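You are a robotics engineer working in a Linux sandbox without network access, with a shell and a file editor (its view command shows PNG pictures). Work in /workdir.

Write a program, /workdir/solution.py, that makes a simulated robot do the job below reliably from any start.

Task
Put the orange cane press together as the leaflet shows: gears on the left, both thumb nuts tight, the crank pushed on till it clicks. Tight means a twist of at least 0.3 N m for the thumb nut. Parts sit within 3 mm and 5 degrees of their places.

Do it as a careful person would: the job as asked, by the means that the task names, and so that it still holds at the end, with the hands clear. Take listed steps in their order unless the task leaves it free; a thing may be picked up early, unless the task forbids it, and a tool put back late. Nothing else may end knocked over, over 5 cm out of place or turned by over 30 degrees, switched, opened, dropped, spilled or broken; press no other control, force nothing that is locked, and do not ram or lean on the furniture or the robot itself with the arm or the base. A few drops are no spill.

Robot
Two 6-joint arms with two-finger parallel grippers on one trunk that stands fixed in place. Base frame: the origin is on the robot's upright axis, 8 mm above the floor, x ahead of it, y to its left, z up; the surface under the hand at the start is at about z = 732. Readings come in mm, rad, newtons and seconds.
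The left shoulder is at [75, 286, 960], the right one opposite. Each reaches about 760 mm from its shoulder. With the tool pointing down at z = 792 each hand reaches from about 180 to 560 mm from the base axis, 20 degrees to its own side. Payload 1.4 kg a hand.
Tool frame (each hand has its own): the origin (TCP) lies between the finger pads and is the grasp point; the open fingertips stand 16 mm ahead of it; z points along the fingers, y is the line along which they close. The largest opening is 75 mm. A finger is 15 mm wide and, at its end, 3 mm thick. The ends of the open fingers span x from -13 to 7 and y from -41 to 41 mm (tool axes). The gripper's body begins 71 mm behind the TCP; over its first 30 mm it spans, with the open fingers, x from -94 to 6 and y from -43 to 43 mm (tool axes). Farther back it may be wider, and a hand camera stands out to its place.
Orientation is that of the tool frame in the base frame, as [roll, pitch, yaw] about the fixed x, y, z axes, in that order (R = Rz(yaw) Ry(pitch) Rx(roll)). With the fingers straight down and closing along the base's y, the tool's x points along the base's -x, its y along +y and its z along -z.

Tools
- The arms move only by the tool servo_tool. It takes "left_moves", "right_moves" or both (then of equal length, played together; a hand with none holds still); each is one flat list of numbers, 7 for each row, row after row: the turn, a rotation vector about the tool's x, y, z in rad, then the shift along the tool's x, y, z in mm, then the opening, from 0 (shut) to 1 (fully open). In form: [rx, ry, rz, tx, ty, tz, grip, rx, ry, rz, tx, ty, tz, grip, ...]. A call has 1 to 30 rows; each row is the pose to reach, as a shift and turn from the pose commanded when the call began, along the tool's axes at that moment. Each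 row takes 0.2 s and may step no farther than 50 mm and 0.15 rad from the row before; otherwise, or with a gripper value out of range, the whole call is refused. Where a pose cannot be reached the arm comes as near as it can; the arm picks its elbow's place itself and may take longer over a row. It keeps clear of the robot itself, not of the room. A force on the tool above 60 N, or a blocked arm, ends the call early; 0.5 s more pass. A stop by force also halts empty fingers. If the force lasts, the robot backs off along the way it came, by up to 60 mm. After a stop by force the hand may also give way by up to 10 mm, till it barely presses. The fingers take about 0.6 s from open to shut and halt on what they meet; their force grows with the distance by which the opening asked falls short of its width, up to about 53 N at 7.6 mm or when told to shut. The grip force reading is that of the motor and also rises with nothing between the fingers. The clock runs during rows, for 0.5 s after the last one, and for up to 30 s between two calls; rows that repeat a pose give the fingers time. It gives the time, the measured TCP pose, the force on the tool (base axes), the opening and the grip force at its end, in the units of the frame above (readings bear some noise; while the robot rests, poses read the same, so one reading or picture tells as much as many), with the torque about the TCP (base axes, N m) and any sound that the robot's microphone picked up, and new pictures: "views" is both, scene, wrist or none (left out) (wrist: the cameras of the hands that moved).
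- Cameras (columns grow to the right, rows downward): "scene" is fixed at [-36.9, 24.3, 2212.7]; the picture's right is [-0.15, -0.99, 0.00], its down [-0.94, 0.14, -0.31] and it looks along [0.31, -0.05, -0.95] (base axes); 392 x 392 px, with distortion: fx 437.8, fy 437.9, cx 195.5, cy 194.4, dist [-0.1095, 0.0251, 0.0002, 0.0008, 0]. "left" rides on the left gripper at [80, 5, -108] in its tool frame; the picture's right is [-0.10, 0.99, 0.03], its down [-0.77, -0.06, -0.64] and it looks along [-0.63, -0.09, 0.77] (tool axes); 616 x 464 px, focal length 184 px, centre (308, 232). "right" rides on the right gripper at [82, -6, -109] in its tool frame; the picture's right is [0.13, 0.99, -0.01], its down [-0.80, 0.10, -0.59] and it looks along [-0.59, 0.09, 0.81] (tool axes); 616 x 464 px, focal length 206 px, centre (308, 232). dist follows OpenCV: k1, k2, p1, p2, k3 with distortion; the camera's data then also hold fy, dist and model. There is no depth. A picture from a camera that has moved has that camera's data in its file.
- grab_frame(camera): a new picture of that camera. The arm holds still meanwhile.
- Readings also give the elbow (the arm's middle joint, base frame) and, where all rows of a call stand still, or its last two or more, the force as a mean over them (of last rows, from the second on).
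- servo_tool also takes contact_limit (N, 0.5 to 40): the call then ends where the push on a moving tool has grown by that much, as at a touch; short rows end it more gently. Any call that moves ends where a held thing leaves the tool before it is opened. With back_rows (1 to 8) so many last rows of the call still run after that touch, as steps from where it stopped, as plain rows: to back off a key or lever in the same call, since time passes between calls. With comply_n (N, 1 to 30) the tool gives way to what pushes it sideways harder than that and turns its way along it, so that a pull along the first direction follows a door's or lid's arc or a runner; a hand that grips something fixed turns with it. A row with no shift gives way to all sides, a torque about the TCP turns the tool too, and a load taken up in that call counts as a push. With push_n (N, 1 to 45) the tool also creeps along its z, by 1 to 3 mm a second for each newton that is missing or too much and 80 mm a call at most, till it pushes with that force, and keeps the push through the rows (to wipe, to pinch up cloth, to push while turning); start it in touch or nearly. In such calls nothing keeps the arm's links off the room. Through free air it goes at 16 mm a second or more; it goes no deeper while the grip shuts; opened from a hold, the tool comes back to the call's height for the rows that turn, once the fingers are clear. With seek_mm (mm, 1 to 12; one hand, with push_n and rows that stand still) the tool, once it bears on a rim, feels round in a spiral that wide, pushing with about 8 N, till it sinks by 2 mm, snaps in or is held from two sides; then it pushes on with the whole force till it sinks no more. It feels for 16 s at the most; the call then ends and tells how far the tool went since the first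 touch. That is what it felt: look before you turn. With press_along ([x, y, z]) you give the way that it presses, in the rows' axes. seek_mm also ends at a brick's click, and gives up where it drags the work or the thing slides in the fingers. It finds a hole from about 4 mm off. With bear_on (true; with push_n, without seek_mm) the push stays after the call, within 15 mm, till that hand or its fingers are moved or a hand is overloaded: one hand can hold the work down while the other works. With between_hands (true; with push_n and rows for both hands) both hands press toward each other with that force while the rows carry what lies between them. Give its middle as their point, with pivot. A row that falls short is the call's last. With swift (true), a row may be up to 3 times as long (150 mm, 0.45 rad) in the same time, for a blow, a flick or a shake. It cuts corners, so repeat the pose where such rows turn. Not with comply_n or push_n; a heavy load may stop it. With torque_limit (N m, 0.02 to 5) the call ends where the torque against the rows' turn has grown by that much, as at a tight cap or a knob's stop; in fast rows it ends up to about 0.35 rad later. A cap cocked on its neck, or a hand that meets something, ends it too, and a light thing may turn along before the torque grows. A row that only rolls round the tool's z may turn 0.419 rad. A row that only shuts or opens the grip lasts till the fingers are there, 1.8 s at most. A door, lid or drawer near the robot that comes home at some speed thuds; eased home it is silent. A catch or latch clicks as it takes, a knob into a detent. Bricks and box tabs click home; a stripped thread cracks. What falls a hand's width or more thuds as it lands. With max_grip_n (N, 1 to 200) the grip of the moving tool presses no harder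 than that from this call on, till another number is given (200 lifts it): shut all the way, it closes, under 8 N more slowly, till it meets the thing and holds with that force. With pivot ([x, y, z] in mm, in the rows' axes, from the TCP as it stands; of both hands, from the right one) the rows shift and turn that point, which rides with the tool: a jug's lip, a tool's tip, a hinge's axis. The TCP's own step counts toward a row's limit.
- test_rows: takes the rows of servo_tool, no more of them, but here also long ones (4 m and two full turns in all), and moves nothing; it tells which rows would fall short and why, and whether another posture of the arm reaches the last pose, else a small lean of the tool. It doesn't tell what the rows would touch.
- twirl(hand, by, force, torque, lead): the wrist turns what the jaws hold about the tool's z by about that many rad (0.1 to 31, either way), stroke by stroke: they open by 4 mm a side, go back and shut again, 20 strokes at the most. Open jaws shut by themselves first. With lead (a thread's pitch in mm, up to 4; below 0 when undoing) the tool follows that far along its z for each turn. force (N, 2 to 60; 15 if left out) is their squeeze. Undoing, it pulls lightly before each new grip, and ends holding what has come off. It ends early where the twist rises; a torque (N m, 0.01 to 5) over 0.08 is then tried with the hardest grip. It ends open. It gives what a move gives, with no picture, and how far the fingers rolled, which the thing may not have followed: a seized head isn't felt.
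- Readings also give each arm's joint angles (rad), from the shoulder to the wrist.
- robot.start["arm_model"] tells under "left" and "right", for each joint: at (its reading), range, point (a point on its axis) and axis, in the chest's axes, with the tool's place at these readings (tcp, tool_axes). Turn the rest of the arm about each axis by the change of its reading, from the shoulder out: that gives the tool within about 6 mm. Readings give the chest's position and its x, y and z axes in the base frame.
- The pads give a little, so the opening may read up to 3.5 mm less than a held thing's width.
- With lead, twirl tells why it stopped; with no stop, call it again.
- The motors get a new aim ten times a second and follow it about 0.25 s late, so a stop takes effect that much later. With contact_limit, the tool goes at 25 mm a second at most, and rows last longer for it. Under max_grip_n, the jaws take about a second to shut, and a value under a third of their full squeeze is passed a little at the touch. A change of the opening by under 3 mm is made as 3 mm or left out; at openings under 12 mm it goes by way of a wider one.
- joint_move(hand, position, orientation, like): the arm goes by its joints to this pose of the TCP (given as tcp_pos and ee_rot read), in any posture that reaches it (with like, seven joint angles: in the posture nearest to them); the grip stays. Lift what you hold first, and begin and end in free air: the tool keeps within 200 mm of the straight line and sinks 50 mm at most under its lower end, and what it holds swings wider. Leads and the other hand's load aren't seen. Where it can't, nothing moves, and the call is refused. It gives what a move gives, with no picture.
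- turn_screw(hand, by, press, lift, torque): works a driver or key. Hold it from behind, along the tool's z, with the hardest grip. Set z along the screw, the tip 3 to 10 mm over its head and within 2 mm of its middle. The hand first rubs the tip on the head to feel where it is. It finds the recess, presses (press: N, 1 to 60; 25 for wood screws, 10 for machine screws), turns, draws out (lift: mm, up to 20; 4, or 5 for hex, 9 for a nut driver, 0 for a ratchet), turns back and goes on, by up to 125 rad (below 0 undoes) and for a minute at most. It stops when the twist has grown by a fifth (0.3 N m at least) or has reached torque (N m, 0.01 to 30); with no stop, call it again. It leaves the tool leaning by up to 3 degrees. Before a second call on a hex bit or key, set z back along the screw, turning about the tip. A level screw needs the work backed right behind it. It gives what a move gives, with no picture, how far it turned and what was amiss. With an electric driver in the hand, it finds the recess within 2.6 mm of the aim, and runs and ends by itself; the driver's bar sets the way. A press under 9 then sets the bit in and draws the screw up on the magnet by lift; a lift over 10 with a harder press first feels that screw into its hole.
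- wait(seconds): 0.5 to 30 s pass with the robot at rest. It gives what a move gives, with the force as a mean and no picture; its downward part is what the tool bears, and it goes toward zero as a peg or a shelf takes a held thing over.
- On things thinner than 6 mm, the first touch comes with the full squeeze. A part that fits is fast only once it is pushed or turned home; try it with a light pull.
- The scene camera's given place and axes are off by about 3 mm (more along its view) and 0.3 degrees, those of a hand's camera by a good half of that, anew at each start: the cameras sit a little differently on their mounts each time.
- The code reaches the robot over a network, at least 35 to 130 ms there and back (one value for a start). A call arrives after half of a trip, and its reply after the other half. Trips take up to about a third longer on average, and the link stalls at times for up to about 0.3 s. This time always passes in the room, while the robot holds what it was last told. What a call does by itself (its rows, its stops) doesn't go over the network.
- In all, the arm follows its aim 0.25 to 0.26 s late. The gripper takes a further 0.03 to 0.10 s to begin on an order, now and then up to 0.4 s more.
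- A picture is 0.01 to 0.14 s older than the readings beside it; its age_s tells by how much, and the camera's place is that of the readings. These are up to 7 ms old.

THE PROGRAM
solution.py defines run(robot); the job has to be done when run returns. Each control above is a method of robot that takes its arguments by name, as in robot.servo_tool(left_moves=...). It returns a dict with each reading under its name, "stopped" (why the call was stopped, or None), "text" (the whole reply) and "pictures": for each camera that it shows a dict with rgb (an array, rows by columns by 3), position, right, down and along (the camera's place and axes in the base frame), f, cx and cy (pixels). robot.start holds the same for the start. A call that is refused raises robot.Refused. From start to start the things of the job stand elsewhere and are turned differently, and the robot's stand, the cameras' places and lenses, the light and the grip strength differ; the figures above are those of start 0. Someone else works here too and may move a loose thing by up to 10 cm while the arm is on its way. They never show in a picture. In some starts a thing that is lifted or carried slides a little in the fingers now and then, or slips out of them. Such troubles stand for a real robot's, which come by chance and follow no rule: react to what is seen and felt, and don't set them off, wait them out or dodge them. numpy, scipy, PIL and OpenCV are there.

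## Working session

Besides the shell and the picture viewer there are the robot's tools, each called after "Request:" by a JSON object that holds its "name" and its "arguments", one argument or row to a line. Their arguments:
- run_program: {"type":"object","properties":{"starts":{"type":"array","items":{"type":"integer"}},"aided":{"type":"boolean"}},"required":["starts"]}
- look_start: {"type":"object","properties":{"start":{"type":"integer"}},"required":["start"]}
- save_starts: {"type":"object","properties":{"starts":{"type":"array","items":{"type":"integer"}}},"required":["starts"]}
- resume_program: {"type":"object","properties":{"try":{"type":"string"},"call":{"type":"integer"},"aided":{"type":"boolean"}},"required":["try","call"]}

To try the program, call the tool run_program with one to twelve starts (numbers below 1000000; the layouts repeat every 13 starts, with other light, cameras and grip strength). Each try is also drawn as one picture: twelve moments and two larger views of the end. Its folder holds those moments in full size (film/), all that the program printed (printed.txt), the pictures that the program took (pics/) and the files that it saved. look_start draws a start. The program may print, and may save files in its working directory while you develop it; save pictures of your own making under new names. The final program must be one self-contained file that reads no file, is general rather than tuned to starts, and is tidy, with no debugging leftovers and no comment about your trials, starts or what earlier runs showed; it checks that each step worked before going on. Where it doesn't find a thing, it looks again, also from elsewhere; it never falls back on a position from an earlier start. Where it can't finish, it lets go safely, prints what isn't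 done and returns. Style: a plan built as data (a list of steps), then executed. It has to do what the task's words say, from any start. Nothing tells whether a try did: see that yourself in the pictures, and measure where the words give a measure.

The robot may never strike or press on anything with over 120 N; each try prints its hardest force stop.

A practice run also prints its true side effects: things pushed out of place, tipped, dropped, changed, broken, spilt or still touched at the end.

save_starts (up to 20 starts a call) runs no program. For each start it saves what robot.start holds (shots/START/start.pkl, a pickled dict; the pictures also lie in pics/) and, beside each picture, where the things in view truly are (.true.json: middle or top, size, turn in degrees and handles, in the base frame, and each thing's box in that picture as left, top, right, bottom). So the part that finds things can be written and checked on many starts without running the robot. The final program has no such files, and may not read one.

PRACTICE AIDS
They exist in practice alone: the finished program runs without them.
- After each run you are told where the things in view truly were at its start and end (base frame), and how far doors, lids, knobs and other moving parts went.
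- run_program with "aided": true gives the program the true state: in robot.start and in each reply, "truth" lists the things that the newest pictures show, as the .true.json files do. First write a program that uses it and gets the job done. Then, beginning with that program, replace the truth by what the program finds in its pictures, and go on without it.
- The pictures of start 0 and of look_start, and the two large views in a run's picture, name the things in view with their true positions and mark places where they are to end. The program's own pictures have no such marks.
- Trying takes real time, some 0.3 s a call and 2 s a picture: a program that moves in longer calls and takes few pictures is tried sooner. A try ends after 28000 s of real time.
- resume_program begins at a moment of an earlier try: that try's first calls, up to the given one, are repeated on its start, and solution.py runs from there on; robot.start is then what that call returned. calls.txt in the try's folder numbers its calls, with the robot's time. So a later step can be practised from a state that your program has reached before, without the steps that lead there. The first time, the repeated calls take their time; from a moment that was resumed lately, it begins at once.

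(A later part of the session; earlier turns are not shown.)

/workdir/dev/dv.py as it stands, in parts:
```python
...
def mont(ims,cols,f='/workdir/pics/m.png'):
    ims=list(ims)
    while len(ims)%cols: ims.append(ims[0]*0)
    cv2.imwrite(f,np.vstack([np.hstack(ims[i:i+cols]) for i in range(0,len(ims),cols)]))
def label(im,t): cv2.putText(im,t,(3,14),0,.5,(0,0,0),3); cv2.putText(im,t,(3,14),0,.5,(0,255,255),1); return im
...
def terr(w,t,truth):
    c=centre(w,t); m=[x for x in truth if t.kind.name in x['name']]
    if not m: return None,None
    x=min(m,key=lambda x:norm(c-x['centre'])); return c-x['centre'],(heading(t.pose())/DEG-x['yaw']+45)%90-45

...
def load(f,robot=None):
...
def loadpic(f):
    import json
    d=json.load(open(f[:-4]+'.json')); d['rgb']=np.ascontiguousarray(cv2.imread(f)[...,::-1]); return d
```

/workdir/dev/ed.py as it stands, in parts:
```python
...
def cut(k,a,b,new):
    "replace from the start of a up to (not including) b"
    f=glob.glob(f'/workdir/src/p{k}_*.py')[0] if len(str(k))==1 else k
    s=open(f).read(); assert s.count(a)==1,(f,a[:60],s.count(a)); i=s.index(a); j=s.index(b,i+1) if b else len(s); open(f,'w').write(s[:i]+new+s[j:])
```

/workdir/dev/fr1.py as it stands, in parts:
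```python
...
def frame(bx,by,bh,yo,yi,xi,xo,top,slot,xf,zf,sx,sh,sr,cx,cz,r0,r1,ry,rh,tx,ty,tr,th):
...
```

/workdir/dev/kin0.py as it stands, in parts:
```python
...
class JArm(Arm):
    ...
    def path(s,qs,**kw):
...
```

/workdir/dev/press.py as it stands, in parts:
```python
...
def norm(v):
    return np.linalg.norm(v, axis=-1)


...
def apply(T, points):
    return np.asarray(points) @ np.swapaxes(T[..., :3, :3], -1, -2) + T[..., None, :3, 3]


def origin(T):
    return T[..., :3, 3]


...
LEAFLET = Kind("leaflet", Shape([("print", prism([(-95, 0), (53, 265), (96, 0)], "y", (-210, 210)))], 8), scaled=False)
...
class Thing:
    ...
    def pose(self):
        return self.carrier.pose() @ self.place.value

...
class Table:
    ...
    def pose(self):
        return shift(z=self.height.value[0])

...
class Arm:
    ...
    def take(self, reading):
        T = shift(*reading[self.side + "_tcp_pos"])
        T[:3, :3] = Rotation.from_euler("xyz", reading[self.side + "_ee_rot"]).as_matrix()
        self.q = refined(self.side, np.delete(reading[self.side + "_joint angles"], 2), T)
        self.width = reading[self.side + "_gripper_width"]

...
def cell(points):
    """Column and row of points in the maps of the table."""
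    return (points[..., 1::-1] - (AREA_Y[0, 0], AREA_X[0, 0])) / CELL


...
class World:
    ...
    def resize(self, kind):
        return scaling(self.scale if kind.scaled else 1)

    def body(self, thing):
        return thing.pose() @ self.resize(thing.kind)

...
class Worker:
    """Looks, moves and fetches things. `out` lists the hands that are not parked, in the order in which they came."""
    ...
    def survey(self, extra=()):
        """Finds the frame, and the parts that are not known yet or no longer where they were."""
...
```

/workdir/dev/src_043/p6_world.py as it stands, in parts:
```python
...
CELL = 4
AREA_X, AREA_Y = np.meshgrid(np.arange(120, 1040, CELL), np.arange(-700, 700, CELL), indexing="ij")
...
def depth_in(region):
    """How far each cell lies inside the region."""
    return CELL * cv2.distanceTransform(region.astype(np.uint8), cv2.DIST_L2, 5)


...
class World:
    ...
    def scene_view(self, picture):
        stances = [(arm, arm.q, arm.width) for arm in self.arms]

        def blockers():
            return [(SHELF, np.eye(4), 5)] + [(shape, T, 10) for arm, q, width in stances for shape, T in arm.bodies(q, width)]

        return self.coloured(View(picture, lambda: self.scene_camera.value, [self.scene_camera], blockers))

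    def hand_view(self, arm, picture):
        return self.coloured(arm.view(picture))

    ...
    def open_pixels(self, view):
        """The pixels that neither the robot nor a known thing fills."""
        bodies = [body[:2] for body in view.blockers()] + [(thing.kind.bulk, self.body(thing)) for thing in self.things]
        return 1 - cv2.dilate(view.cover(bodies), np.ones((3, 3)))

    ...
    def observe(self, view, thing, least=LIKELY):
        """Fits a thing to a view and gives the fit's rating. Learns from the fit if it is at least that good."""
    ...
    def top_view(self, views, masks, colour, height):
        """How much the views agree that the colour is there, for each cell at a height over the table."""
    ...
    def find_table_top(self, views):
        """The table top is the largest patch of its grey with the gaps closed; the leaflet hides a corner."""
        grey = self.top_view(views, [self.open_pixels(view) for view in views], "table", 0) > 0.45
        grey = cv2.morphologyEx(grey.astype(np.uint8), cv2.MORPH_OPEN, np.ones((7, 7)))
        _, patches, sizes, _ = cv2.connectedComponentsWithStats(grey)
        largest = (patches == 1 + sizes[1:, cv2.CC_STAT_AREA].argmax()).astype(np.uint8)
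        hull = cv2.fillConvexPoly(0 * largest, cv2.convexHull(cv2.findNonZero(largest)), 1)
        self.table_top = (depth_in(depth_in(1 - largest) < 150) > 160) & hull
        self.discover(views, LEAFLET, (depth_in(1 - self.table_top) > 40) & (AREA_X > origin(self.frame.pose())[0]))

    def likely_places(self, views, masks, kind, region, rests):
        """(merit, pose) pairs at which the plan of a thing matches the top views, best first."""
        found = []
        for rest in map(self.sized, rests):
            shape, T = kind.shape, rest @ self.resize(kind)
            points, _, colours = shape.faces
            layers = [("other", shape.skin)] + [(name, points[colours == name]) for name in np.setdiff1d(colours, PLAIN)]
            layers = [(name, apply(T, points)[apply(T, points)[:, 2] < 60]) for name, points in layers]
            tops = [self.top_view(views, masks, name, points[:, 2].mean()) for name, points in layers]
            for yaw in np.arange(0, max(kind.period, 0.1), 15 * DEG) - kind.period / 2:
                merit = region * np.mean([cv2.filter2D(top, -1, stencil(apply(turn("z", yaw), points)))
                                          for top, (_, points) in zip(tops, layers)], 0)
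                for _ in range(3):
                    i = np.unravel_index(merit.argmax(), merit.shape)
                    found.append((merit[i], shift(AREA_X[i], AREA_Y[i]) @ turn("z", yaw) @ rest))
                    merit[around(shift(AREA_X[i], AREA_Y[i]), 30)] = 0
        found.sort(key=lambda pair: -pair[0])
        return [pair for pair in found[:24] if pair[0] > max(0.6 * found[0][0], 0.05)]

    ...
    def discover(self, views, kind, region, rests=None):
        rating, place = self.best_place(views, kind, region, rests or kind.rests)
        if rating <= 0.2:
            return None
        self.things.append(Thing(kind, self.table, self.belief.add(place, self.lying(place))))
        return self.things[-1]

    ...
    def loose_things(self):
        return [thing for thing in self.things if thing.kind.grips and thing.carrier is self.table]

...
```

```bash
cd /workdir && grep "survey scale" runs/044_start205/log.txt | sed -E 's/ +/ /g; s/\[ /[/g' | awk 'NR==1||NR==7||NR==8||NR==9||NR==10||NR==22||NR==23||NR==26||NR==27||NR==37||NR==38||NR==39||NR==52' | cut -c1-290; cat > dev/t11.py <<'E'
import pickle,sys,numpy as np
L,A=pickle.load(open('/workdir/runs/'+sys.argv[1].replace('_','_start')+'/L.pkl','rb'))
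last={}
for n,name,k,o in L:
    if o.get('truth') and k.get('camera')=='scene':
        now={}
        for x in o['truth']: now.setdefault(x['name'],[]).append((*map(int,x['centre']),int(x['tilt'])))
        ch={a:b for a,b in now.items() if a not in last or len(b)!=len(last[a]) or np.abs(np.array(b)-last[a]).max()>4}
        gone=[a for a in last if a not in now]
        if ch or gone: print(n,ch,gone or '')
        last=now
E
python3 dev/t11.py 044_205
```

```text
 [6-27] survey scale 0.942 [504. -144. 748.] thumb[576 35] thumb[387 167] top p[338 244] green[563 -372] blue [671 -244] juice[366 46] black[434 320] black[570 -316] crank[621 153] brass[350 -100] brass[452 -327] white[484 35] white[537 331]
 [156-178] survey scale 0.944 [504. -143. 746.] thumb[575 36] thumb[386 168] green[563 -371] black[434 320] crank[621 153] brass[452 -327] white[484 35] white[536 332] juice[576 -142] black[570 -324] top p[337 244] blue [666 -240]
 [193-215] survey scale 0.943 [504. -143. 745.] thumb[575 36] thumb[386 168] green[562 -371] black[434 320] crank[620 153] brass[449 -328] white[484 35] white[535 332] juice[576 -141] top p[337 244] blue [668 -240] black[565 -323]
 [215-234] survey scale 0.944 [504. -143. 745.] thumb[575 36] thumb[386 168] green[562 -371] black[434 320] crank[620 153] brass[449 -328] white[484 35] white[535 332] juice[576 -141] blue [664 -238] top p[337 243] black[569 -323] brass[799 590]
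 [234-255] survey scale 0.944 [504. -143. 745.] thumb[575 36] thumb[386 168] green[562 -371] black[434 320] crank[620 153] brass[449 -328] white[484 35] white[535 332] juice[576 -141] black[569 -324] top p[337 244] blue [668 -241]
 [493-515] survey scale 0.944 [503. -143. 743.] thumb[575 36] thumb[386 168] black[433 321] crank[620 154] white[483 35] white[535 332] juice[576 -141] top p[336 244] green[452 -368] blue [684 -259] brass[428 -324]
 [543-565] survey scale 0.945 [503. -143. 743.] thumb[575 36] thumb[385 168] black[433 321] crank[620 154] white[535 332] juice[577 -141] green[439 -365] top p[336 244] blue [681 -248] brass[416 -319] white[441 16]
 [684-706] survey scale 0.944 [503. -143. 745.] thumb[575 36] thumb[386 168] black[433 320] crank[620 153] juice[576 -140] green[439 -365] brass[417 -319] white[379 16] white[357 -76] top p[336 245] blue [676 -250]
 [708-728] survey scale 0.944 [503. -143. 745.] thumb[575 36] thumb[386 168] black[433 320] crank[620 154] juice[575 -140] green[439 -365] brass[416 -319] white[379 16] white[357 -76] top p[336 244] blue [673 -249] brass[771 587]
 [966-989] survey scale 0.944 [503. -143. 744.] thumb[575 36] thumb[385 168] crank[620 154] juice[575 -139] green[439 -366] brass[416 -319] white[379 16] white[357 -75] black[472 81] top p[336 245] blue [685 -307]
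 [989-1010] survey scale 0.944 [503. -143. 744.] thumb[575 36] thumb[385 168] crank[620 154] juice[575 -139] green[439 -366] brass[416 -319] white[379 16] white[357 -75] black[472 82] top p[335 242]
 [1010-1029] survey scale 0.944 [503. -143. 744.] thumb[575 36] thumb[385 168] crank[620 154] juice[575 -139] green[439 -366] brass[416 -319] white[379 16] white[357 -75] black[472 82] top p[336 243] brass[797 590]
 [1281-1304] survey scale 0.944 [503. -143. 744.] thumb[575 36] thumb[385 168] crank[620 154] juice[575 -139] green[439 -366] brass[416 -319] white[379 16] white[357 -75] black[472 82] top p[336 244] blue [686 -307]
7 {'juice pan': [(362, 50, 760, 0)], 'brass bearing': [(346, -97, 759, 0), (450, -324, 759, 0)], 'white bearing': [(479, 38, 771, 0), (529, 335, 771, 0)], 'black bearing': [(331, 247, 765, 0), (428, 323, 765, 0)], 'green gear roller': [(561, -361, 783, 90)], 'blue gear roller': [(627, -389, 783, 90)], 'top plate': [(421, -423, 763, 0)], 'thumb nut': [(571, 39, 757, 0), (381, 170, 757, 0)], 'press crank': [(651, 202, 760, 90)]} 
39 {'juice pan': [(555, -132, 778, 4)], 'roller rest': [(594, -375, 759, 0)], 'press leaflet': [(789, -262, 882, 0)]} 
43 {} ['roller rest', 'press leaflet']
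154 {'brass bearing': [(445, -389, 28, 90), (450, -324, 759, 0)], 'roller rest': [(594, -375, 759, 0)]} 
158 {} ['roller rest']
195 {'brass bearing': [(447, -326, 759, 0)]} 
491 {'brass bearing': [(426, -321, 759, 0)], 'green gear roller': [(450, -373, 778, 94)], 'blue gear roller': [(666, -404, 783, 90)], 'press leaflet': [(790, -262, 882, 0)], 'roller rest': [(631, -403, 759, 0)]} 
495 {} ['press leaflet', 'roller rest']
541 {'brass bearing': [(415, -316, 759, 0)], 'white bearing': [(451, 36, 761, 90), (529, 335, 771, 0)], 'green gear roller': [(438, -370, 777, 99)], 'press leaflet': [(790, -262, 882, 0)]} 
545 {} ['press leaflet']
607 {'white bearing': [(375, 18, 771, 0), (409, 237, 761, 90)]} 
662 {'white bearing': [(375, 18, 771, 0), (353, -73, 771, 0)]} 
913 {'black bearing': [(331, 247, 765, 0), (360, 339, 761, 90)]} 
969 {'black bearing': [(331, 247, 765, 0), (468, 85, 765, 0)]} 
1582 {'thumb nut': [(517, 24, 757, 0), (381, 170, 757, 0)], 'press leaflet': [(790, -262, 882, 0)]} 
1586 {} ['press leaflet']
1637 {'thumb nut': [(520, 28, 757, 0), (381, 109, 757, 180)]} 
1735 {'thumb nut': [(520, 28, 757, 0), (336, 158, 757, 0)], 'press crank': [(590, 153, 760, 90)], 'press leaflet': [(790, -262, 882, 0)]} 
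1739 {} ['press leaflet']
```

```bash
cd /workdir && cat src/p3_vision.py; ls runs/044_start205/raw | sort -n | head -9 | tr '\n' ' '; python3 - <<'E'
import cv2,numpy as np,glob,os
d='/workdir/runs/044_start205/raw/'
n=sorted(int(os.path.basename(f)[:-4]) for f in glob.glob(d+'*.png'))
a=cv2.resize(cv2.imread(d+f'{n[0]}.png')[30:325],(616,464),interpolation=cv2.INTER_CUBIC)
b=[cv2.imread(d+f'{k}.png')[::-1,::-1] for k in n[5:8]]
cv2.imwrite('/workdir/pics/m.png',np.vstack([np.hstack([a,b[0]]),np.hstack(b[1:])]))
E
```

```text
# --------------------------------------------------------------------------------------- vision

RANDOM = np.random.default_rng(0)


def ramp(values, no, yes):
    """-1 at `no` and before it, +1 at `yes` and beyond it."""
    return np.clip((values - no) / (yes - no), 0, 1) * 2 - 1


def sample(image, uv):
    """The image's values at the places uv (rows of pixel pairs); zero outside of it."""
    return cv2.remap(image, np.clip(uv, -9, 9999).astype(np.float32), None, cv2.INTER_LINEAR)


class View:
    """One picture with its lens. `pose` is a function, as the camera's place is learnt over time."""

    def __init__(self, picture, pose, unknowns, blockers):
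        self.rgb, self.pose, self.unknowns, self.blockers = picture["rgb"], pose, unknowns, blockers
        self.focal = np.array([picture["f"], picture.get("fy", picture["f"])])
        self.centre = np.array([picture["cx"], picture["cy"]]) - 0.5
        self.distortion = picture.get("dist")
        self.size = self.rgb.shape[:2]
        fine = cv2.resize(np.sqrt(self.rgb.astype(np.float32) + 8) * 16, None, fx=2, fy=2, interpolation=cv2.INTER_CUBIC)
        self.fine = fine = cv2.GaussianBlur(fine, (0, 0), 1.0)
        gx, gy = cv2.Sobel(fine, -1, 1, 0, scale=0.25), cv2.Sobel(fine, -1, 0, 1, scale=0.25)
        self.tensor = np.dstack([(gx * gx - gy * gy).mean(2), 2 * (gx * gy).mean(2)])
        self.grain = math.sqrt(np.median(norm(self.tensor[::7, ::7])))
        self.faint = 2.0 + 2.5 * self.grain
        self.edge_maps, self.colour_maps = {}, {}

    def project(self, points):
        p = points[..., :2] / np.maximum(points[..., 2:], 1)
        if self.distortion is not None:
            k1, k2, p1, p2, k3 = self.distortion
            x, y = p[..., 0], p[..., 1]
            r = np.minimum(x * x + y * y, 1.5)
            gain = 1 + r * (k1 + r * (k2 + r * k3))
            p = np.stack([x * gain + 2 * p1 * x * y + p2 * (r + 2 * x * x),
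                          y * gain + 2 * p2 * x * y + p1 * (r + 2 * y * y)], -1)
        return p * self.focal + self.centre

    def contains(self, uv):
        return ((uv > 2) & (uv < np.array(self.size[::-1]) - 3)).all(-1)

    def cover(self, bodies):
        """The pixels that these (shape, pose) pairs fill."""
        mask = np.zeros(self.size, np.uint8)
        to_camera = inv(self.pose())
        for shape, T in bodies:
            for hull in shape.hulls:
                points = apply(to_camera @ T, hull.points)
                ahead, behind = points[points[:, 2] >= 5], points[points[:, 2] < 5, None]
                cuts = ahead + (behind - ahead) * (5 - ahead[:, 2:]) / (behind - ahead)[..., 2:]
                if len(ahead):
                    uv = self.project(np.vstack([ahead, cuts.reshape(-1, 3)]))
                    cv2.fillConvexPoly(mask, cv2.convexHull(np.clip(uv, -2e4, 2e4).round().astype(np.int32)), 1)
        return mask

    def learn_colours(self, table):
        """Rates each pixel for each colour, against the grey of the pixels that should be table."""
        level = np.log(cv2.GaussianBlur(self.rgb.astype(np.float32), (0, 0), 0.6) + 10)
        small, table = level[2::4, 2::4], table[2::4, 2::4] > 0
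        if table.sum() < 50:
            table = small.mean(2) > np.median(small)
        warmth = small[..., 0] - small[..., 2]
        table &= np.abs(warmth - np.percentile(warmth[table], 30, method="nearest")) < 0.12
        local = np.median(small[table], 0)
        for limit, reach in ((0.5, 14), (0.2, 7)):
            weight = (table & (np.abs((small - local).mean(2)) < limit)).astype(np.float32)
            total, share = (cv2.GaussianBlur(a, (0, 0), reach) for a in (weight[..., None] * small, weight))
            local = (total + 0.01 * local) / (share[..., None] + 0.01)
        r, g, b = np.moveaxis(level - cv2.resize(local, self.size[::-1]), 2, 0)
        light = (r + g + b) / 3
        warm, red = ramp(r - b, 0.25, 0.6), ramp((r - g) / np.maximum(r - b, 0.1), 0.5, 0.7)
        tint = np.maximum(np.abs(r - b), np.abs(r - g))
        rough = np.sqrt(cv2.resize(norm(self.tensor), self.size[::-1], interpolation=cv2.INTER_AREA)) / self.faint
        maps = {"warm": warm, "red": np.minimum(warm, red), "yellow": np.minimum(warm, -red),
                "green": ramp(g - np.maximum(r, b), 0.05, 0.25), "blue": ramp(b - np.maximum(r, g), 0.1, 0.35),
                "dark": np.minimum(ramp(light, -0.25, -0.6), ramp(tint, 0.9, 0.5)),
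                "white": np.min([ramp(light, -0.9, -0.45), ramp(tint, 0.7, 0.35),
                                 np.maximum(ramp(light, -0.1, 0.25), ramp(r - b, -0.04, 0.09))], 0),
                "print": ramp(cv2.GaussianBlur(rough, (0, 0), 3), 0.6, 1.6),
                "table": np.min([ramp(np.abs(light), 0.3, 0.08), ramp(tint, 0.25, 0.08), ramp(rough, 2.0, 0.8)], 0)}
        self.colour_maps = {name: np.round(127 * (rating + 1)).astype(np.uint8) for name, rating in maps.items()}

    def colour(self, name, uv):
        return sample(self.colour_maps[name], uv) / 127 - 1

    def edge_map(self, blur):
        """Thinned edges as vectors of twice their normal's angle, spread over `blur` pixels."""
        if blur not in self.edge_maps:
            tensor = cv2.resize(self.tensor, self.size[::-1], interpolation=cv2.INTER_AREA)
            power = norm(tensor) + 1e-6
            thinned = tensor * ((power / cv2.dilate(power, np.ones((3, 3))))**2 / (power + self.faint**2))[..., None]
            self.edge_maps[blur] = cv2.GaussianBlur(thinned, (0, 0), blur) * math.hypot(1.1, 1.5 * blur)
        return self.edge_maps[blur]

    def edge_pixels(self, C, edges):
        """Places, unit normals and lengths in the picture of edge pieces with the pose C in the camera."""
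        uv = self.project(apply(C, edges[:, 0]))
        along = self.project(apply(C, edges[:, 0] + 0.1 * edges[:, 1])) - uv
        return uv, unit(along[:, ::-1] * (-1, 1)), 10 * norm(along)

    def nearest_edges(self, uv, normals, reach):
        """Distance to the likeliest edge along each normal, and how clear that edge is (0 to 1)."""
        steps = np.arange(-reach - 1, reach + 1.01, 0.5)
        across = (uv[:, None] + steps[:, None] * normals[:, None]) * 2 + 0.5
        profile = np.mean([sample(self.fine, across + normals[:, None, ::-1] * (k, -k)) for k in np.linspace(-4.8, 4.8, 5)], 0)
        parallel = np.maximum((unit(sample(self.tensor, across[:, 1:-1])) * doubled(normals)[:, None]).sum(2), 0)
        strength = norm(profile[:, 2:] - profile[:, :-2]) / math.sqrt(3)
        before, at, after, steps = strength[:, :-2], strength[:, 1:-1], strength[:, 2:], steps[2:-2]
        clear = ((at >= before) & (at > after)) * parallel[:, 1:-1]**2 * at**2 / (at**2 + (0.6 + self.grain)**2)
        best = np.arange(len(uv)), (clear * at**0.3 * np.exp(-(steps / reach)**2)).argmax(1)
        before, at, after, clear = before[best], at[best], after[best], clear[best]
        return steps[best[1]] + 0.25 * (clear > 0) * (before - after) / np.minimum(before - 2 * at + after, -1e-6), clear


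def doubled(normals):
    return np.stack([normals[..., 0]**2 - normals[..., 1]**2, 2 * normals[..., 0] * normals[..., 1]], -1)


def in_sight(eye, points, bodies):
    """Which points no body hides from the eye. Bodies are (shape, pose, margin)."""
    free = np.ones(len(points), bool)
    rays, lengths = unit(points - eye), norm(points - eye)
    for shape, T, margin in bodies:
        middle = apply(T, [shape.centre])[0] - eye
        passing = norm(middle - np.clip(rays @ middle, 0, lengths)[:, None] * rays)
        i = np.flatnonzero(free & (passing < 1.1 * shape.radius + 2 * margin))
        if len(i):
            local = apply(inv(T), np.vstack([eye, points[i]]))
            free[i] = ~shape.hides(local[0], local[1:], margin)
    return free


class Outline:
    """What a view should show of a shape near one pose. It rates poses near that one."""

    def __init__(self, view, shape, C, bodies=(), most=150, open_pixels=None):
        self.view, self.open_pixels = view, open_pixels
        eye = origin(inv(C))
        edges, (points, squarely, colours) = shape.edges_seen(eye, most), shape.faces_seen(eye, 80)
        _, normals, lengths = view.edge_pixels(C, edges)
        shown, tinted = (in_sight(np.zeros(3), apply(C, p), bodies) & (apply(C, p)[:, 2] > 20) for p in (edges[:, 0], points))
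        lengths = np.minimum(lengths, 3 * np.median(lengths)) * edges[:, 4, 2] if len(edges) else lengths
        self.edges, self.normals = edges[shown], doubled(normals[shown])
        self.edge_weights = lengths[shown] / (lengths.sum() + 1e-9)
        self.points, self.colours = points[tinted], colours[tinted]
        self.point_weights = squarely[tinted] / (squarely.sum() + 1e-9)
        self.pixels_per_mm = view.focal[0] / max(30, apply(C, [shape.centre])[0, 2])

    def usable(self, uv):
        return self.view.contains(uv) * (1 if self.open_pixels is None else sample(self.open_pixels, uv))

    def share(self, C):
        """The part of the outline that is in sight."""
        if len(self.edges) < 8:
            return 0.0
        return float(self.usable(self.view.project(apply(C[None], self.edges[:, 0])))[0] @ self.edge_weights)

    def rate(self, poses, blur):
        """Evidence for each pose in the camera: about 1 if all fits, below 0 if little does."""
        if len(self.edges) < 8:
            return np.zeros(len(poses))
        uv = self.view.project(apply(poses, self.edges[:, 0]))
        match = np.clip((sample(self.view.edge_map(blur), uv) * self.normals).sum(2), 0, 1)
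        return ((1.6 * match - 0.2) * self.usable(uv)) @ self.edge_weights + 0.5 * self.rate_colours(poses, 0.3)

    def rate_colours(self, poses, par):
        rating = np.zeros(len(poses))
        for name in np.unique(self.colours):
            uv = self.view.project(apply(poses, self.points[self.colours == name]))
            rating += ((self.view.colour(name, uv) - par) * self.usable(uv)) @ self.point_weights[self.colours == name]
        return rating

    def verdict(self, C):
        """The part of the outline that lies right on edges, less a share for wrong colours."""
        view = self.view
        uv, normals, _ = view.edge_pixels(C, self.edges)
        offsets, clear = view.nearest_edges(uv, normals, 1.5)
        slack = self.edges[:, 4, 1] * self.pixels_per_mm
        met = (clear * np.exp(-offsets**2 / (1.6 + 2 * slack**2)) * self.usable(uv[None])[0]) @ self.edge_weights
        return (met + 0.3 * min(self.rate_colours(C[None], 0)[0], 0)) / (self.share(C) + 0.03)


def blur_for(pixels):
    return 4 if pixels > 9 else 2 if pixels > 3 else 1


def search(rate, covariance, reach, count=300):
    """The twist with the best rating, found by drawing from a Gaussian that narrows round the best.

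    `rate` takes twists and their scatter in mm; `reach` turns rad into mm.
    """
    root = np.linalg.cholesky(covariance + 1e-12 * np.eye(6))
    scatter = norm(norm(root) * np.repeat([1, reach / 2], 3))
    draws = np.vstack([np.zeros(6), 1.3 * RANDOM.normal(size=(2 * count, 6))])
    for width in (0.5, 0.3, 0.17, 0.1, 0.05):
        merit = rate(draws @ root.T, 2 * width * scatter) - 0.004 * norm(draws)**2
        best = draws[np.argsort(-merit)[:max(2, int(count * width / 8))]]
        draws = np.vstack([best, best[RANDOM.integers(len(best), size=count)] + width * RANDOM.normal(size=(count, 6))])
    return root @ best[0]


def fit_edges(view, edges, C, start, prior, reaches=(3, 3, 2, 2, 1.5, 1.5)):
    """Refines a twist and a change of scale on the edges; gives them with their covariance."""
    def posed(v):
        return C @ twist(v[:6]) @ scaling(1 + v[6])

    v, stiffness = start, inv(prior)
    for reach in reaches:
        uv, normals, lengths = view.edge_pixels(posed(v), edges)
        offsets, clear = view.nearest_edges(uv, normals, reach)
        moved = view.project(apply(np.array([posed(v + 1e-5 * e) for e in np.eye(7)]), edges[:, 0]))
        slope = ((moved - uv) * normals).sum(2) / 1e-5
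        slack = edges[:, 4, 1] * view.focal[0] / apply(posed(v), edges[:, 0])[:, 2]
        weights = clear * view.contains(uv) * np.minimum(lengths, 6) / 8 / ((0.15 * reach + 0.2)**2 + slack**2)
        weights /= 1 + offsets**2 / ((0.3 * reach)**2 + slack**2)
        covariance = inv(stiffness + slope * weights @ slope.T)
        v = v + covariance @ (slope @ (weights * offsets) - stiffness @ v)
    return v, covariance
7.json 7.png 9.json 9.png 11.json 11.png 13.json 13.png 15.json 
```

View /workdir/pics/m.png

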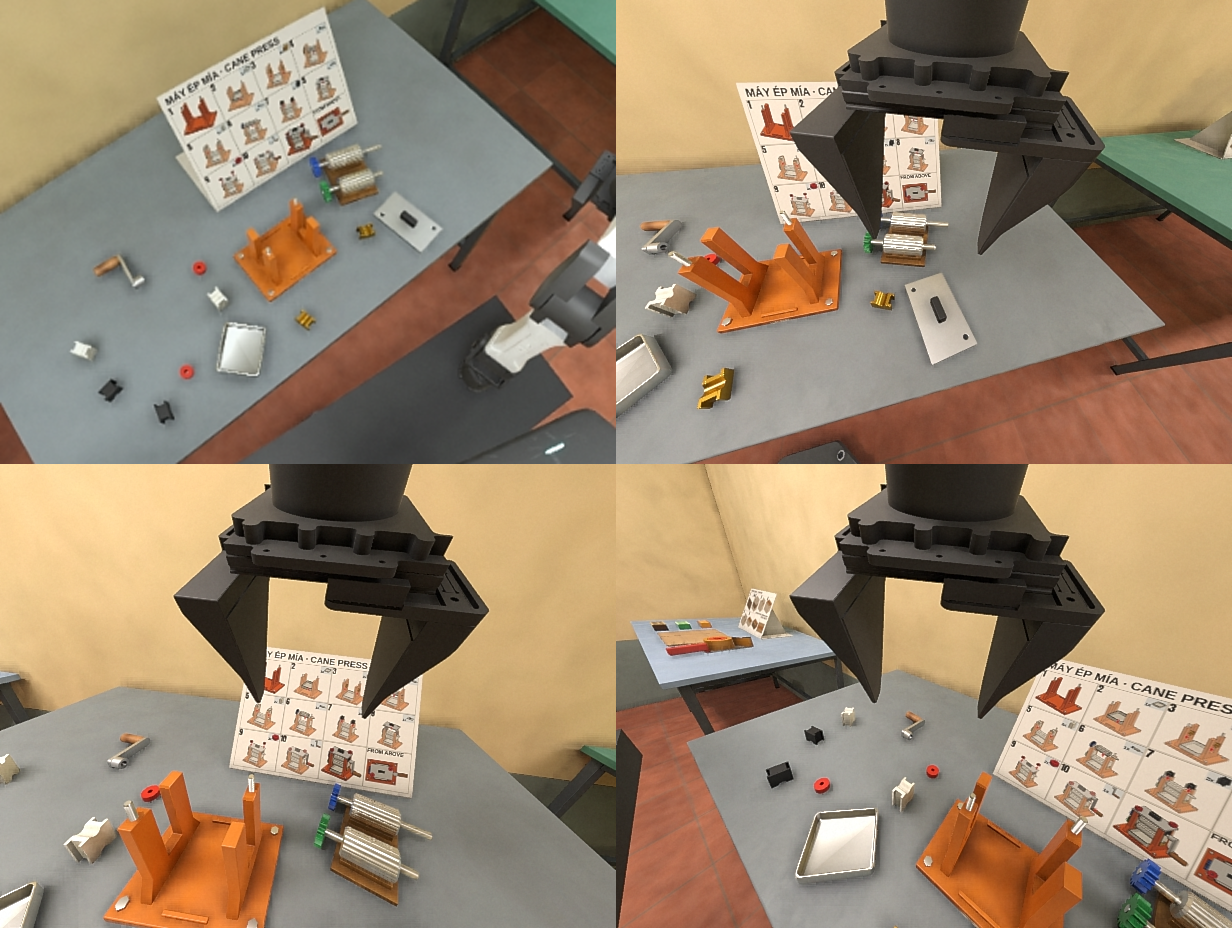

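```bash
cd /workdir && cat dev/rp.py | head -40; tail -12 dev/dv.py; cat > dev/t12.py <<'E'
from dv import *
class R: Refused=Exception
ims=[]
for d in sorted(glob.glob('/workdir/runs/0[34]*_start*'))[::-1]:
    fs=sorted(glob.glob(d+'/s*.pkl'),key=lambda f:int(os.path.basename(f)[1:-4]))
    if not fs or int(os.path.basename(fs[0])[1:-4])>60: continue
    try: w=load(fs[0],R())[0]
    except Exception as e: continue
    W=w.world; im=np.dstack([W.table_top*140]*3).astype(np.uint8)
    for t in W.things:
        cv2.fillConvexPoly(im,cv2.convexHull(cell(apply(W.body(t),t.kind.bulk.corners)).round().astype(np.int32)),(0,0,255) if t.kind.grips else (0,200,0))
    ims.append(label(np.ascontiguousarray(cv2.resize(im[::-1,::-1],None,fx=.6,fy=.6)),os.path.basename(d).replace('start','')))
    if len(ims)==24: break
mont(ims,6)
E
cd dev && python3 t12.py
```

```text
"replay helpers: feed recorded pictures to a saved worker"
from dv import *
def replay(run,s):
    d=glob.glob(f'/workdir/runs/{run}*')[0]; w,i,n=load(f'{d}/s{s}.pkl'); L,A=pickle.load(open(d+'/L.pkl','rb')); N={l[0]:l for l in L}
    def at(n):
        for h in w.hands:
            o=[l[3] for l in L if l[0]<=n and h.side+'_tcp_pos' in l[3]][-1]; h.take(o)
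            m=[l[0] for l in L if l[0]<=n and l[1]=='grab_frame' and l[2]['camera']==h.side]
            if m: h.picture=lambda m=m[-1]:loadpic(f'{d}/raw/{m}.png')
        return N[n][3].get('truth')
    return w,PLAN[i],at,N
def zoom(v,items,p,r=30,size=500):
    sc=size/(2*r); c=v.project(apply(inv(v.pose()),[p]))[0]; M=np.array([[sc,0,(r-c[0])*sc],[0,sc,(r-c[1])*sc]])
    im=cv2.warpAffine(np.ascontiguousarray((255*(v.rgb[...,::-1]/255.)**0.8).astype(np.uint8)),M,(size,size),flags=cv2.INTER_CUBIC)
    for k,(sh,T) in enumerate(items):
        C=inv(v.pose())@T; uv=v.project(apply(C,sh.edges_seen(origin(inv(C)),3000)[:,0]))@M[:,:2].T+M[:,2]
        for q in uv: cv2.circle(im,tuple(np.round(np.clip(q,-999,9999)*16).astype(int)),20,[(255,0,255),(255,255,0),(0,255,0)][min(k,2)],-1,cv2.LINE_AA,4)
    return np.ascontiguousarray(im[::-1,::-1])
    if not hasattr(W.arms[0],'partner'):
        W.arms[0].partner,W.arms[1].partner=W.arms[::-1]
        for a in W.arms: a.tried=[]
        for t in W.things: t.home=t.grip=None
        if W is not w: w.out=[w.busy] if w.busy else []
    if not hasattr(W,'trust'): W.trust=np.ones(AREA_X.shape)
    for t in W.things:
        if not hasattr(t,'refits'): t.refits=0; t.last_hold=None
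    return o
def loadpic(f):
    import json
    d=json.load(open(f[:-4]+'.json')); d['rgb']=np.ascontiguousarray(cv2.imread(f)[...,::-1]); return dTraceback (most recent call last):
  File "/workdir/dev/t12.py", line 5, in <module>
    fs=sorted(glob.glob(d+'/s*.pkl'),key=lambda f:int(os.path.basename(f)[1:-4]))
  File "/workdir/dev/t12.py", line 5, in <lambda>
    fs=sorted(glob.glob(d+'/s*.pkl'),key=lambda f:int(os.path.basename(f)[1:-4]))
                                                  ~~~^^^^^^^^^^^^^^^^^^^^^^^^^^^
ValueError: invalid literal for int() with base 10: 'h'
```

```bash
cd /workdir/dev && sed -i "s#/s\*.pkl#/s[0-9]*.pkl#" t12.py && python3 t12.py && cat sv3.py | head -50; ls ../shots | wc -l
```

```text
from dv import *
from collections import defaultdict
def setup(n):
    D=pickle.load(open(f'../runs/014_start{n}/S.pkl','rb')); st=D['start']; B=Filter()
    arms=[Arm(s,B,st,st['pictures'][s]) for s in SIDES]; w=World(B,arms,st['pictures']['scene']); views=[]; truth=[]
    for l in D['L'][:9]:
        for a in arms: a.take(l['r'])
        views.append(w.scene_view(l['pic']) if l['camera']=='scene' else w.hand_view(arms[l['camera']=='right'],l['pic'])); truth+=l['truth'] or []
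    fr=w.discover(views[:1],FRAME,(AREA_X>250)&(AREA_X<700)&(abs(AREA_Y)<350)); rs=[w.observe(views[k],fr,0.5) for k in (0,4,3,2,1,8,7,6,5)]
    print(n,round(fr.rating,2),np.array([np.nan if r is None else r for r in rs]))
    return w,views,list({(t['name'],tuple(np.round(t['centre'],-1))):t for t in truth}.values())
if __name__=='__main__':
  S=defaultdict(list)
  for n in sys.argv[1:]:
    w,views,truth=setup(n)
    for k in dict.fromkeys(ON_THE_TABLE[1:]):
        for t in truth:
            if k.name not in t['name']: continue
            mk=k.mark; k.mark=(mk[0],k.shape.centre,25); w.spots=lambda *a,t=t:[t['centre'][:2]]
            th=w.discover(views,k,-1); k.mark=mk
            for v in views: w.observe(v,th,0.0)
            for v in views:
                C=inv(v.pose())@w.body(th); o=Outline(v,k.shape,C,[(b,inv(v.pose())@T,m) for b,T,m in w.blockers(v,th)],400); sh=o.share(C)
                if sh<0.7: continue
                a=o.rate(C[None],1)[0]/sh; o.point_weights*=0; e=o.rate(C[None],1)[0]/sh
                uv,nm,ln=v.edge_pixels(C,o.edges); off,cl=v.nearest_edges(uv,nm,1.5); g=(cl*np.exp(-(off/1.0)**2))@o.edge_weights/sh
                S[k.name].append((o.pixels_per_mm,e,a-e,g,th.rating,v.faint))
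  for k,v in S.items():
    v=np.array(v); print(f'{k:18}',*[f'px/mm {a}-{b}: n={m.sum()} edge,col,near='+str(np.median(v[m,1:4],0)) for a,b in ((0,.35),(.35,.5),(.5,9)) for m in [(v[:,0]>a)&(v[:,0]<b)] if m.any()],np.unique(v[:,4]))
  print(np.percentile(v[:,5],[0,50,100]))
31
```

View /workdir/pics/m.png

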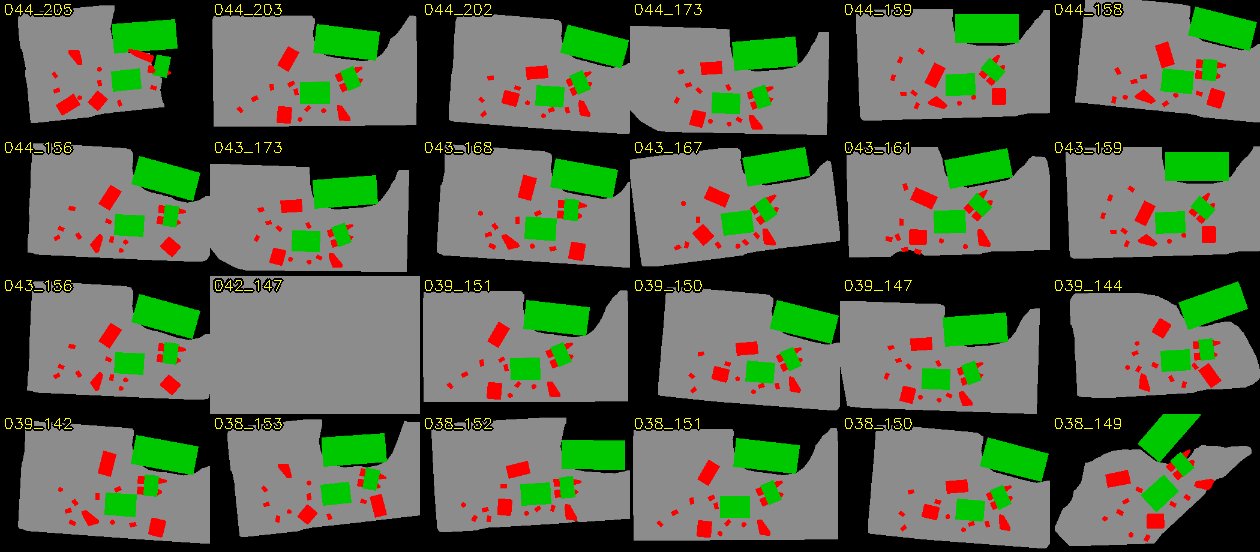

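```bash
cd /workdir && cp -r src dev/src_044 && cat > dev/e.py <<'E'
from ed import *
cut(6,'''        """The table top is the largest patch''','''    def likely_places''','''        """The table top is its large patches of grey with the gaps closed; the leaflet hides a far corner."""
        grey = self.top_view(views, [self.open_pixels(view) for view in views], "table", 0) > 0.45
        grey = cv2.morphologyEx(grey.astype(np.uint8), cv2.MORPH_OPEN, np.ones((7, 7)))
        _, patches = cv2.connectedComponents(grey)
        sizes = grey * np.bincount(patches.ravel())[patches]
        near = patches[(depth_in(sizes < sizes.max()) < 160) & (sizes > (100 / CELL)**2)]
        grey = np.isin(patches, near).astype(np.uint8)
        hull = cv2.fillConvexPoly(0 * grey, cv2.convexHull(cv2.findNonZero(grey)), 1)
        far = AREA_X > origin(self.frame.pose())[0]
        self.table_top = hull & (~far | (depth_in(depth_in(1 - grey) < 150) > 160))
        self.discover(views, LEAFLET, (depth_in(1 - self.table_top) > 40) & far)

''')
E
cat dev/ed.py; cd dev && python3 e.py && python3 build.py && sed -n '/def find_table_top/,/def likely_places/p' ../src/p6_world.py | tail -4; cat > svall.py <<'E'
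"first survey, replayed on all recorded starts"
from dv import *
class R: Refused=Exception
def replayed(d):
    L=pickle.load(open(d+'/L.pkl','rb'))[0]
    G=[l for l in L if l[1]=='grab_frame'][:9]
    if [g[2]['camera'] for g in G]!=['scene']+['left']*4+['right']*4 or G[0][0]>12: return
    r=R(); r.start={'pictures':{'scene':loadpic(f'{d}/raw/{G[0][0]}.png')}}
    def rd(n): return [l[3] for l in L if l[0]<=n and 'left_tcp_pos' in l[3] and 'right_tcp_pos' in l[3]][-1]
    for s,g in(('left',G[1]),('right',G[5])):
        r.start.update({k:v for k,v in rd(g[0]).items() if k.startswith(s) or k.startswith('chest')}); r.start['pictures'][s]=loadpic(f'{d}/raw/{g[0]}.png')
    w=Worker(r)
    def look_around():
        views=[]
        for g in G:
            for h in w.hands: h.take(rd(g[0]))
            p=loadpic(f'{d}/raw/{g[0]}.png'); c=g[2]['camera']
            views.insert(1,w.world.scene_view(p) if c=='scene' else w.world.hand_view(w.hands[c=='right'],p))
        w.surveys+=1; w.views=views
        return views
    w.look_around=look_around
    return w,[x for g in G for x in g[3].get('truth') or ()]
def one(d):
    try: x=replayed(d)
    except Exception as e: return
    if not x: return
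    w,truth=x; W=w.world; s=''
    try: w.survey()
    except Setback as e: s='(%s) '%e; w.survey()
    bad=[f'{t.kind.name}{origin(t.pose())[:2].round()}' for t in W.loose_things() if truth and (terr(W,t,truth)[0] is None or norm(terr(W,t,truth)[0][:2])>22)]
    rs={t:max(W.observe(v,t,9) for v in w.views) for t in W.things}; lo=min(W.loose_things(),key=rs.get)
    print(os.path.basename(d),s,len(W.things),bad or '','' if truth else 'no truth',f'min {lo.kind.name} {rs[lo]:.2f}',flush=True)
    im=np.dstack([W.table_top*140]*3).astype(np.uint8)
    for t in W.things: cv2.fillConvexPoly(im,cv2.convexHull(cell(apply(W.body(t),t.kind.bulk.corners)).round().astype(np.int32)),(0,0,255) if t.kind.grips else (0,200,0))
    return label(np.ascontiguousarray(cv2.resize(im[::-1,::-1],None,fx=.5,fy=.5)),os.path.basename(d).replace('start',''))
if __name__=='__main__':
    import multiprocessing as mp
    ds={d.split('start')[-1]:d for d in sorted(glob.glob('/workdir/runs/'+(sys.argv[1] if sys.argv[1:] else '0[2-9]')+'*')) if os.path.exists(d+'/raw/7.png') or os.path.exists(d+'/raw/9.png')}
    cv2.setNumThreads(1)
    with mp.Pool(2) as p: ims=[i for i in p.map(one,list(ds.values()),1) if i is not None]
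    mont(ims,7)
E
time python3 svall.py
```

```text
import glob
def sub(k,a,b):
    f=glob.glob(f'/workdir/src/p{k}_*.py')[0] if len(str(k))==1 else k
    s=open(f).read(); assert s.count(a)==1,(f,a[:60],s.count(a)); open(f,'w').write(s.replace(a,b))
def cut(k,a,b,new):
    "replace from the start of a up to (not including) b"
    f=glob.glob(f'/workdir/src/p{k}_*.py')[0] if len(str(k))==1 else k
    s=open(f).read(); assert s.count(a)==1,(f,a[:60],s.count(a)); i=s.index(a); j=s.index(b,i+1) if b else len(s); open(f,'w').write(s[:i]+new+s[j:])
        self.table_top = hull & (~far | (depth_in(depth_in(1 - grey) < 150) > 160))
        self.discover(views, LEAFLET, (depth_in(1 - self.table_top) > 40) & far)

    def likely_places(self, views, masks, kind, region, rests):
020_start130  16  no truth min white bearing 0.48
033_start131  16   min blue gear roller 0.62
033_start132  16   min blue gear roller 0.57
033_start136  16   min blue gear roller 0.56
039_start142  16   min blue gear roller 0.54
037_start134  15   min blue gear roller 0.50
037_start135  16   min white bearing 0.53
036_start141  16   min white bearing 0.53
037_start137  16   min blue gear roller 0.54
037_start138  16   min white bearing 0.51
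037_start139  16   min green gear roller 0.49
039_start144  16   min blue gear roller 0.60
039_start150  16   min white bearing 0.48
038_start149  16   min white bearing 0.57
039_start151  16   min white bearing 0.51
038_start153  16   min blue gear roller 0.49
044_start156  16   min white bearing 0.58
044_start159  16 ['black bearing[639. 297.]', 'brass bearing[698. 156.]', 'white bearing[520. 345.]', 'white bearing[412. 275.]']  min green gear roller 0.58
043_start161  16   min white bearing 0.43
043_start167  16   min white bearing 0.56
044_start173  16   min white bearing 0.56
044_start202 (the frame is not seen)  16   min white bearing 0.54
044_start203  16   min blue gear roller 0.59
044_start205  16   min blue gear roller 0.60
Still running in the background as job /tmp/bash_jobs.1000/df63e92361cb (pid 12048).
```

```bash
cd /workdir && sed -n '/^class Thing/,/^class /p' src/p5_filter.py; sleep 200; cat /tmp/bash_jobs.1000/df63e92361cb/stdout | tail -n +36; cat /tmp/bash_jobs.1000/df63e92361cb/stderr
```

```text
class Thing:
    """A thing on its carrier: the table, the frame or a hand.

    It was last taken from `home` by `grip`, and left in the frame from `last_hold`.
    """

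    def __init__(self, kind, carrier, place):
        self.kind, self.carrier, self.place = kind, carrier, place
        self.fitted, self.has_fallen, self.refits = False, False, 0
        self.home = self.grip = self.last_hold = None

    def pose(self):
        return self.carrier.pose() @ self.place.value

    def unknowns(self):
        return self.carrier.unknowns() + [self.place]


class Table:
044_start205  16   min blue gear roller 0.60
```

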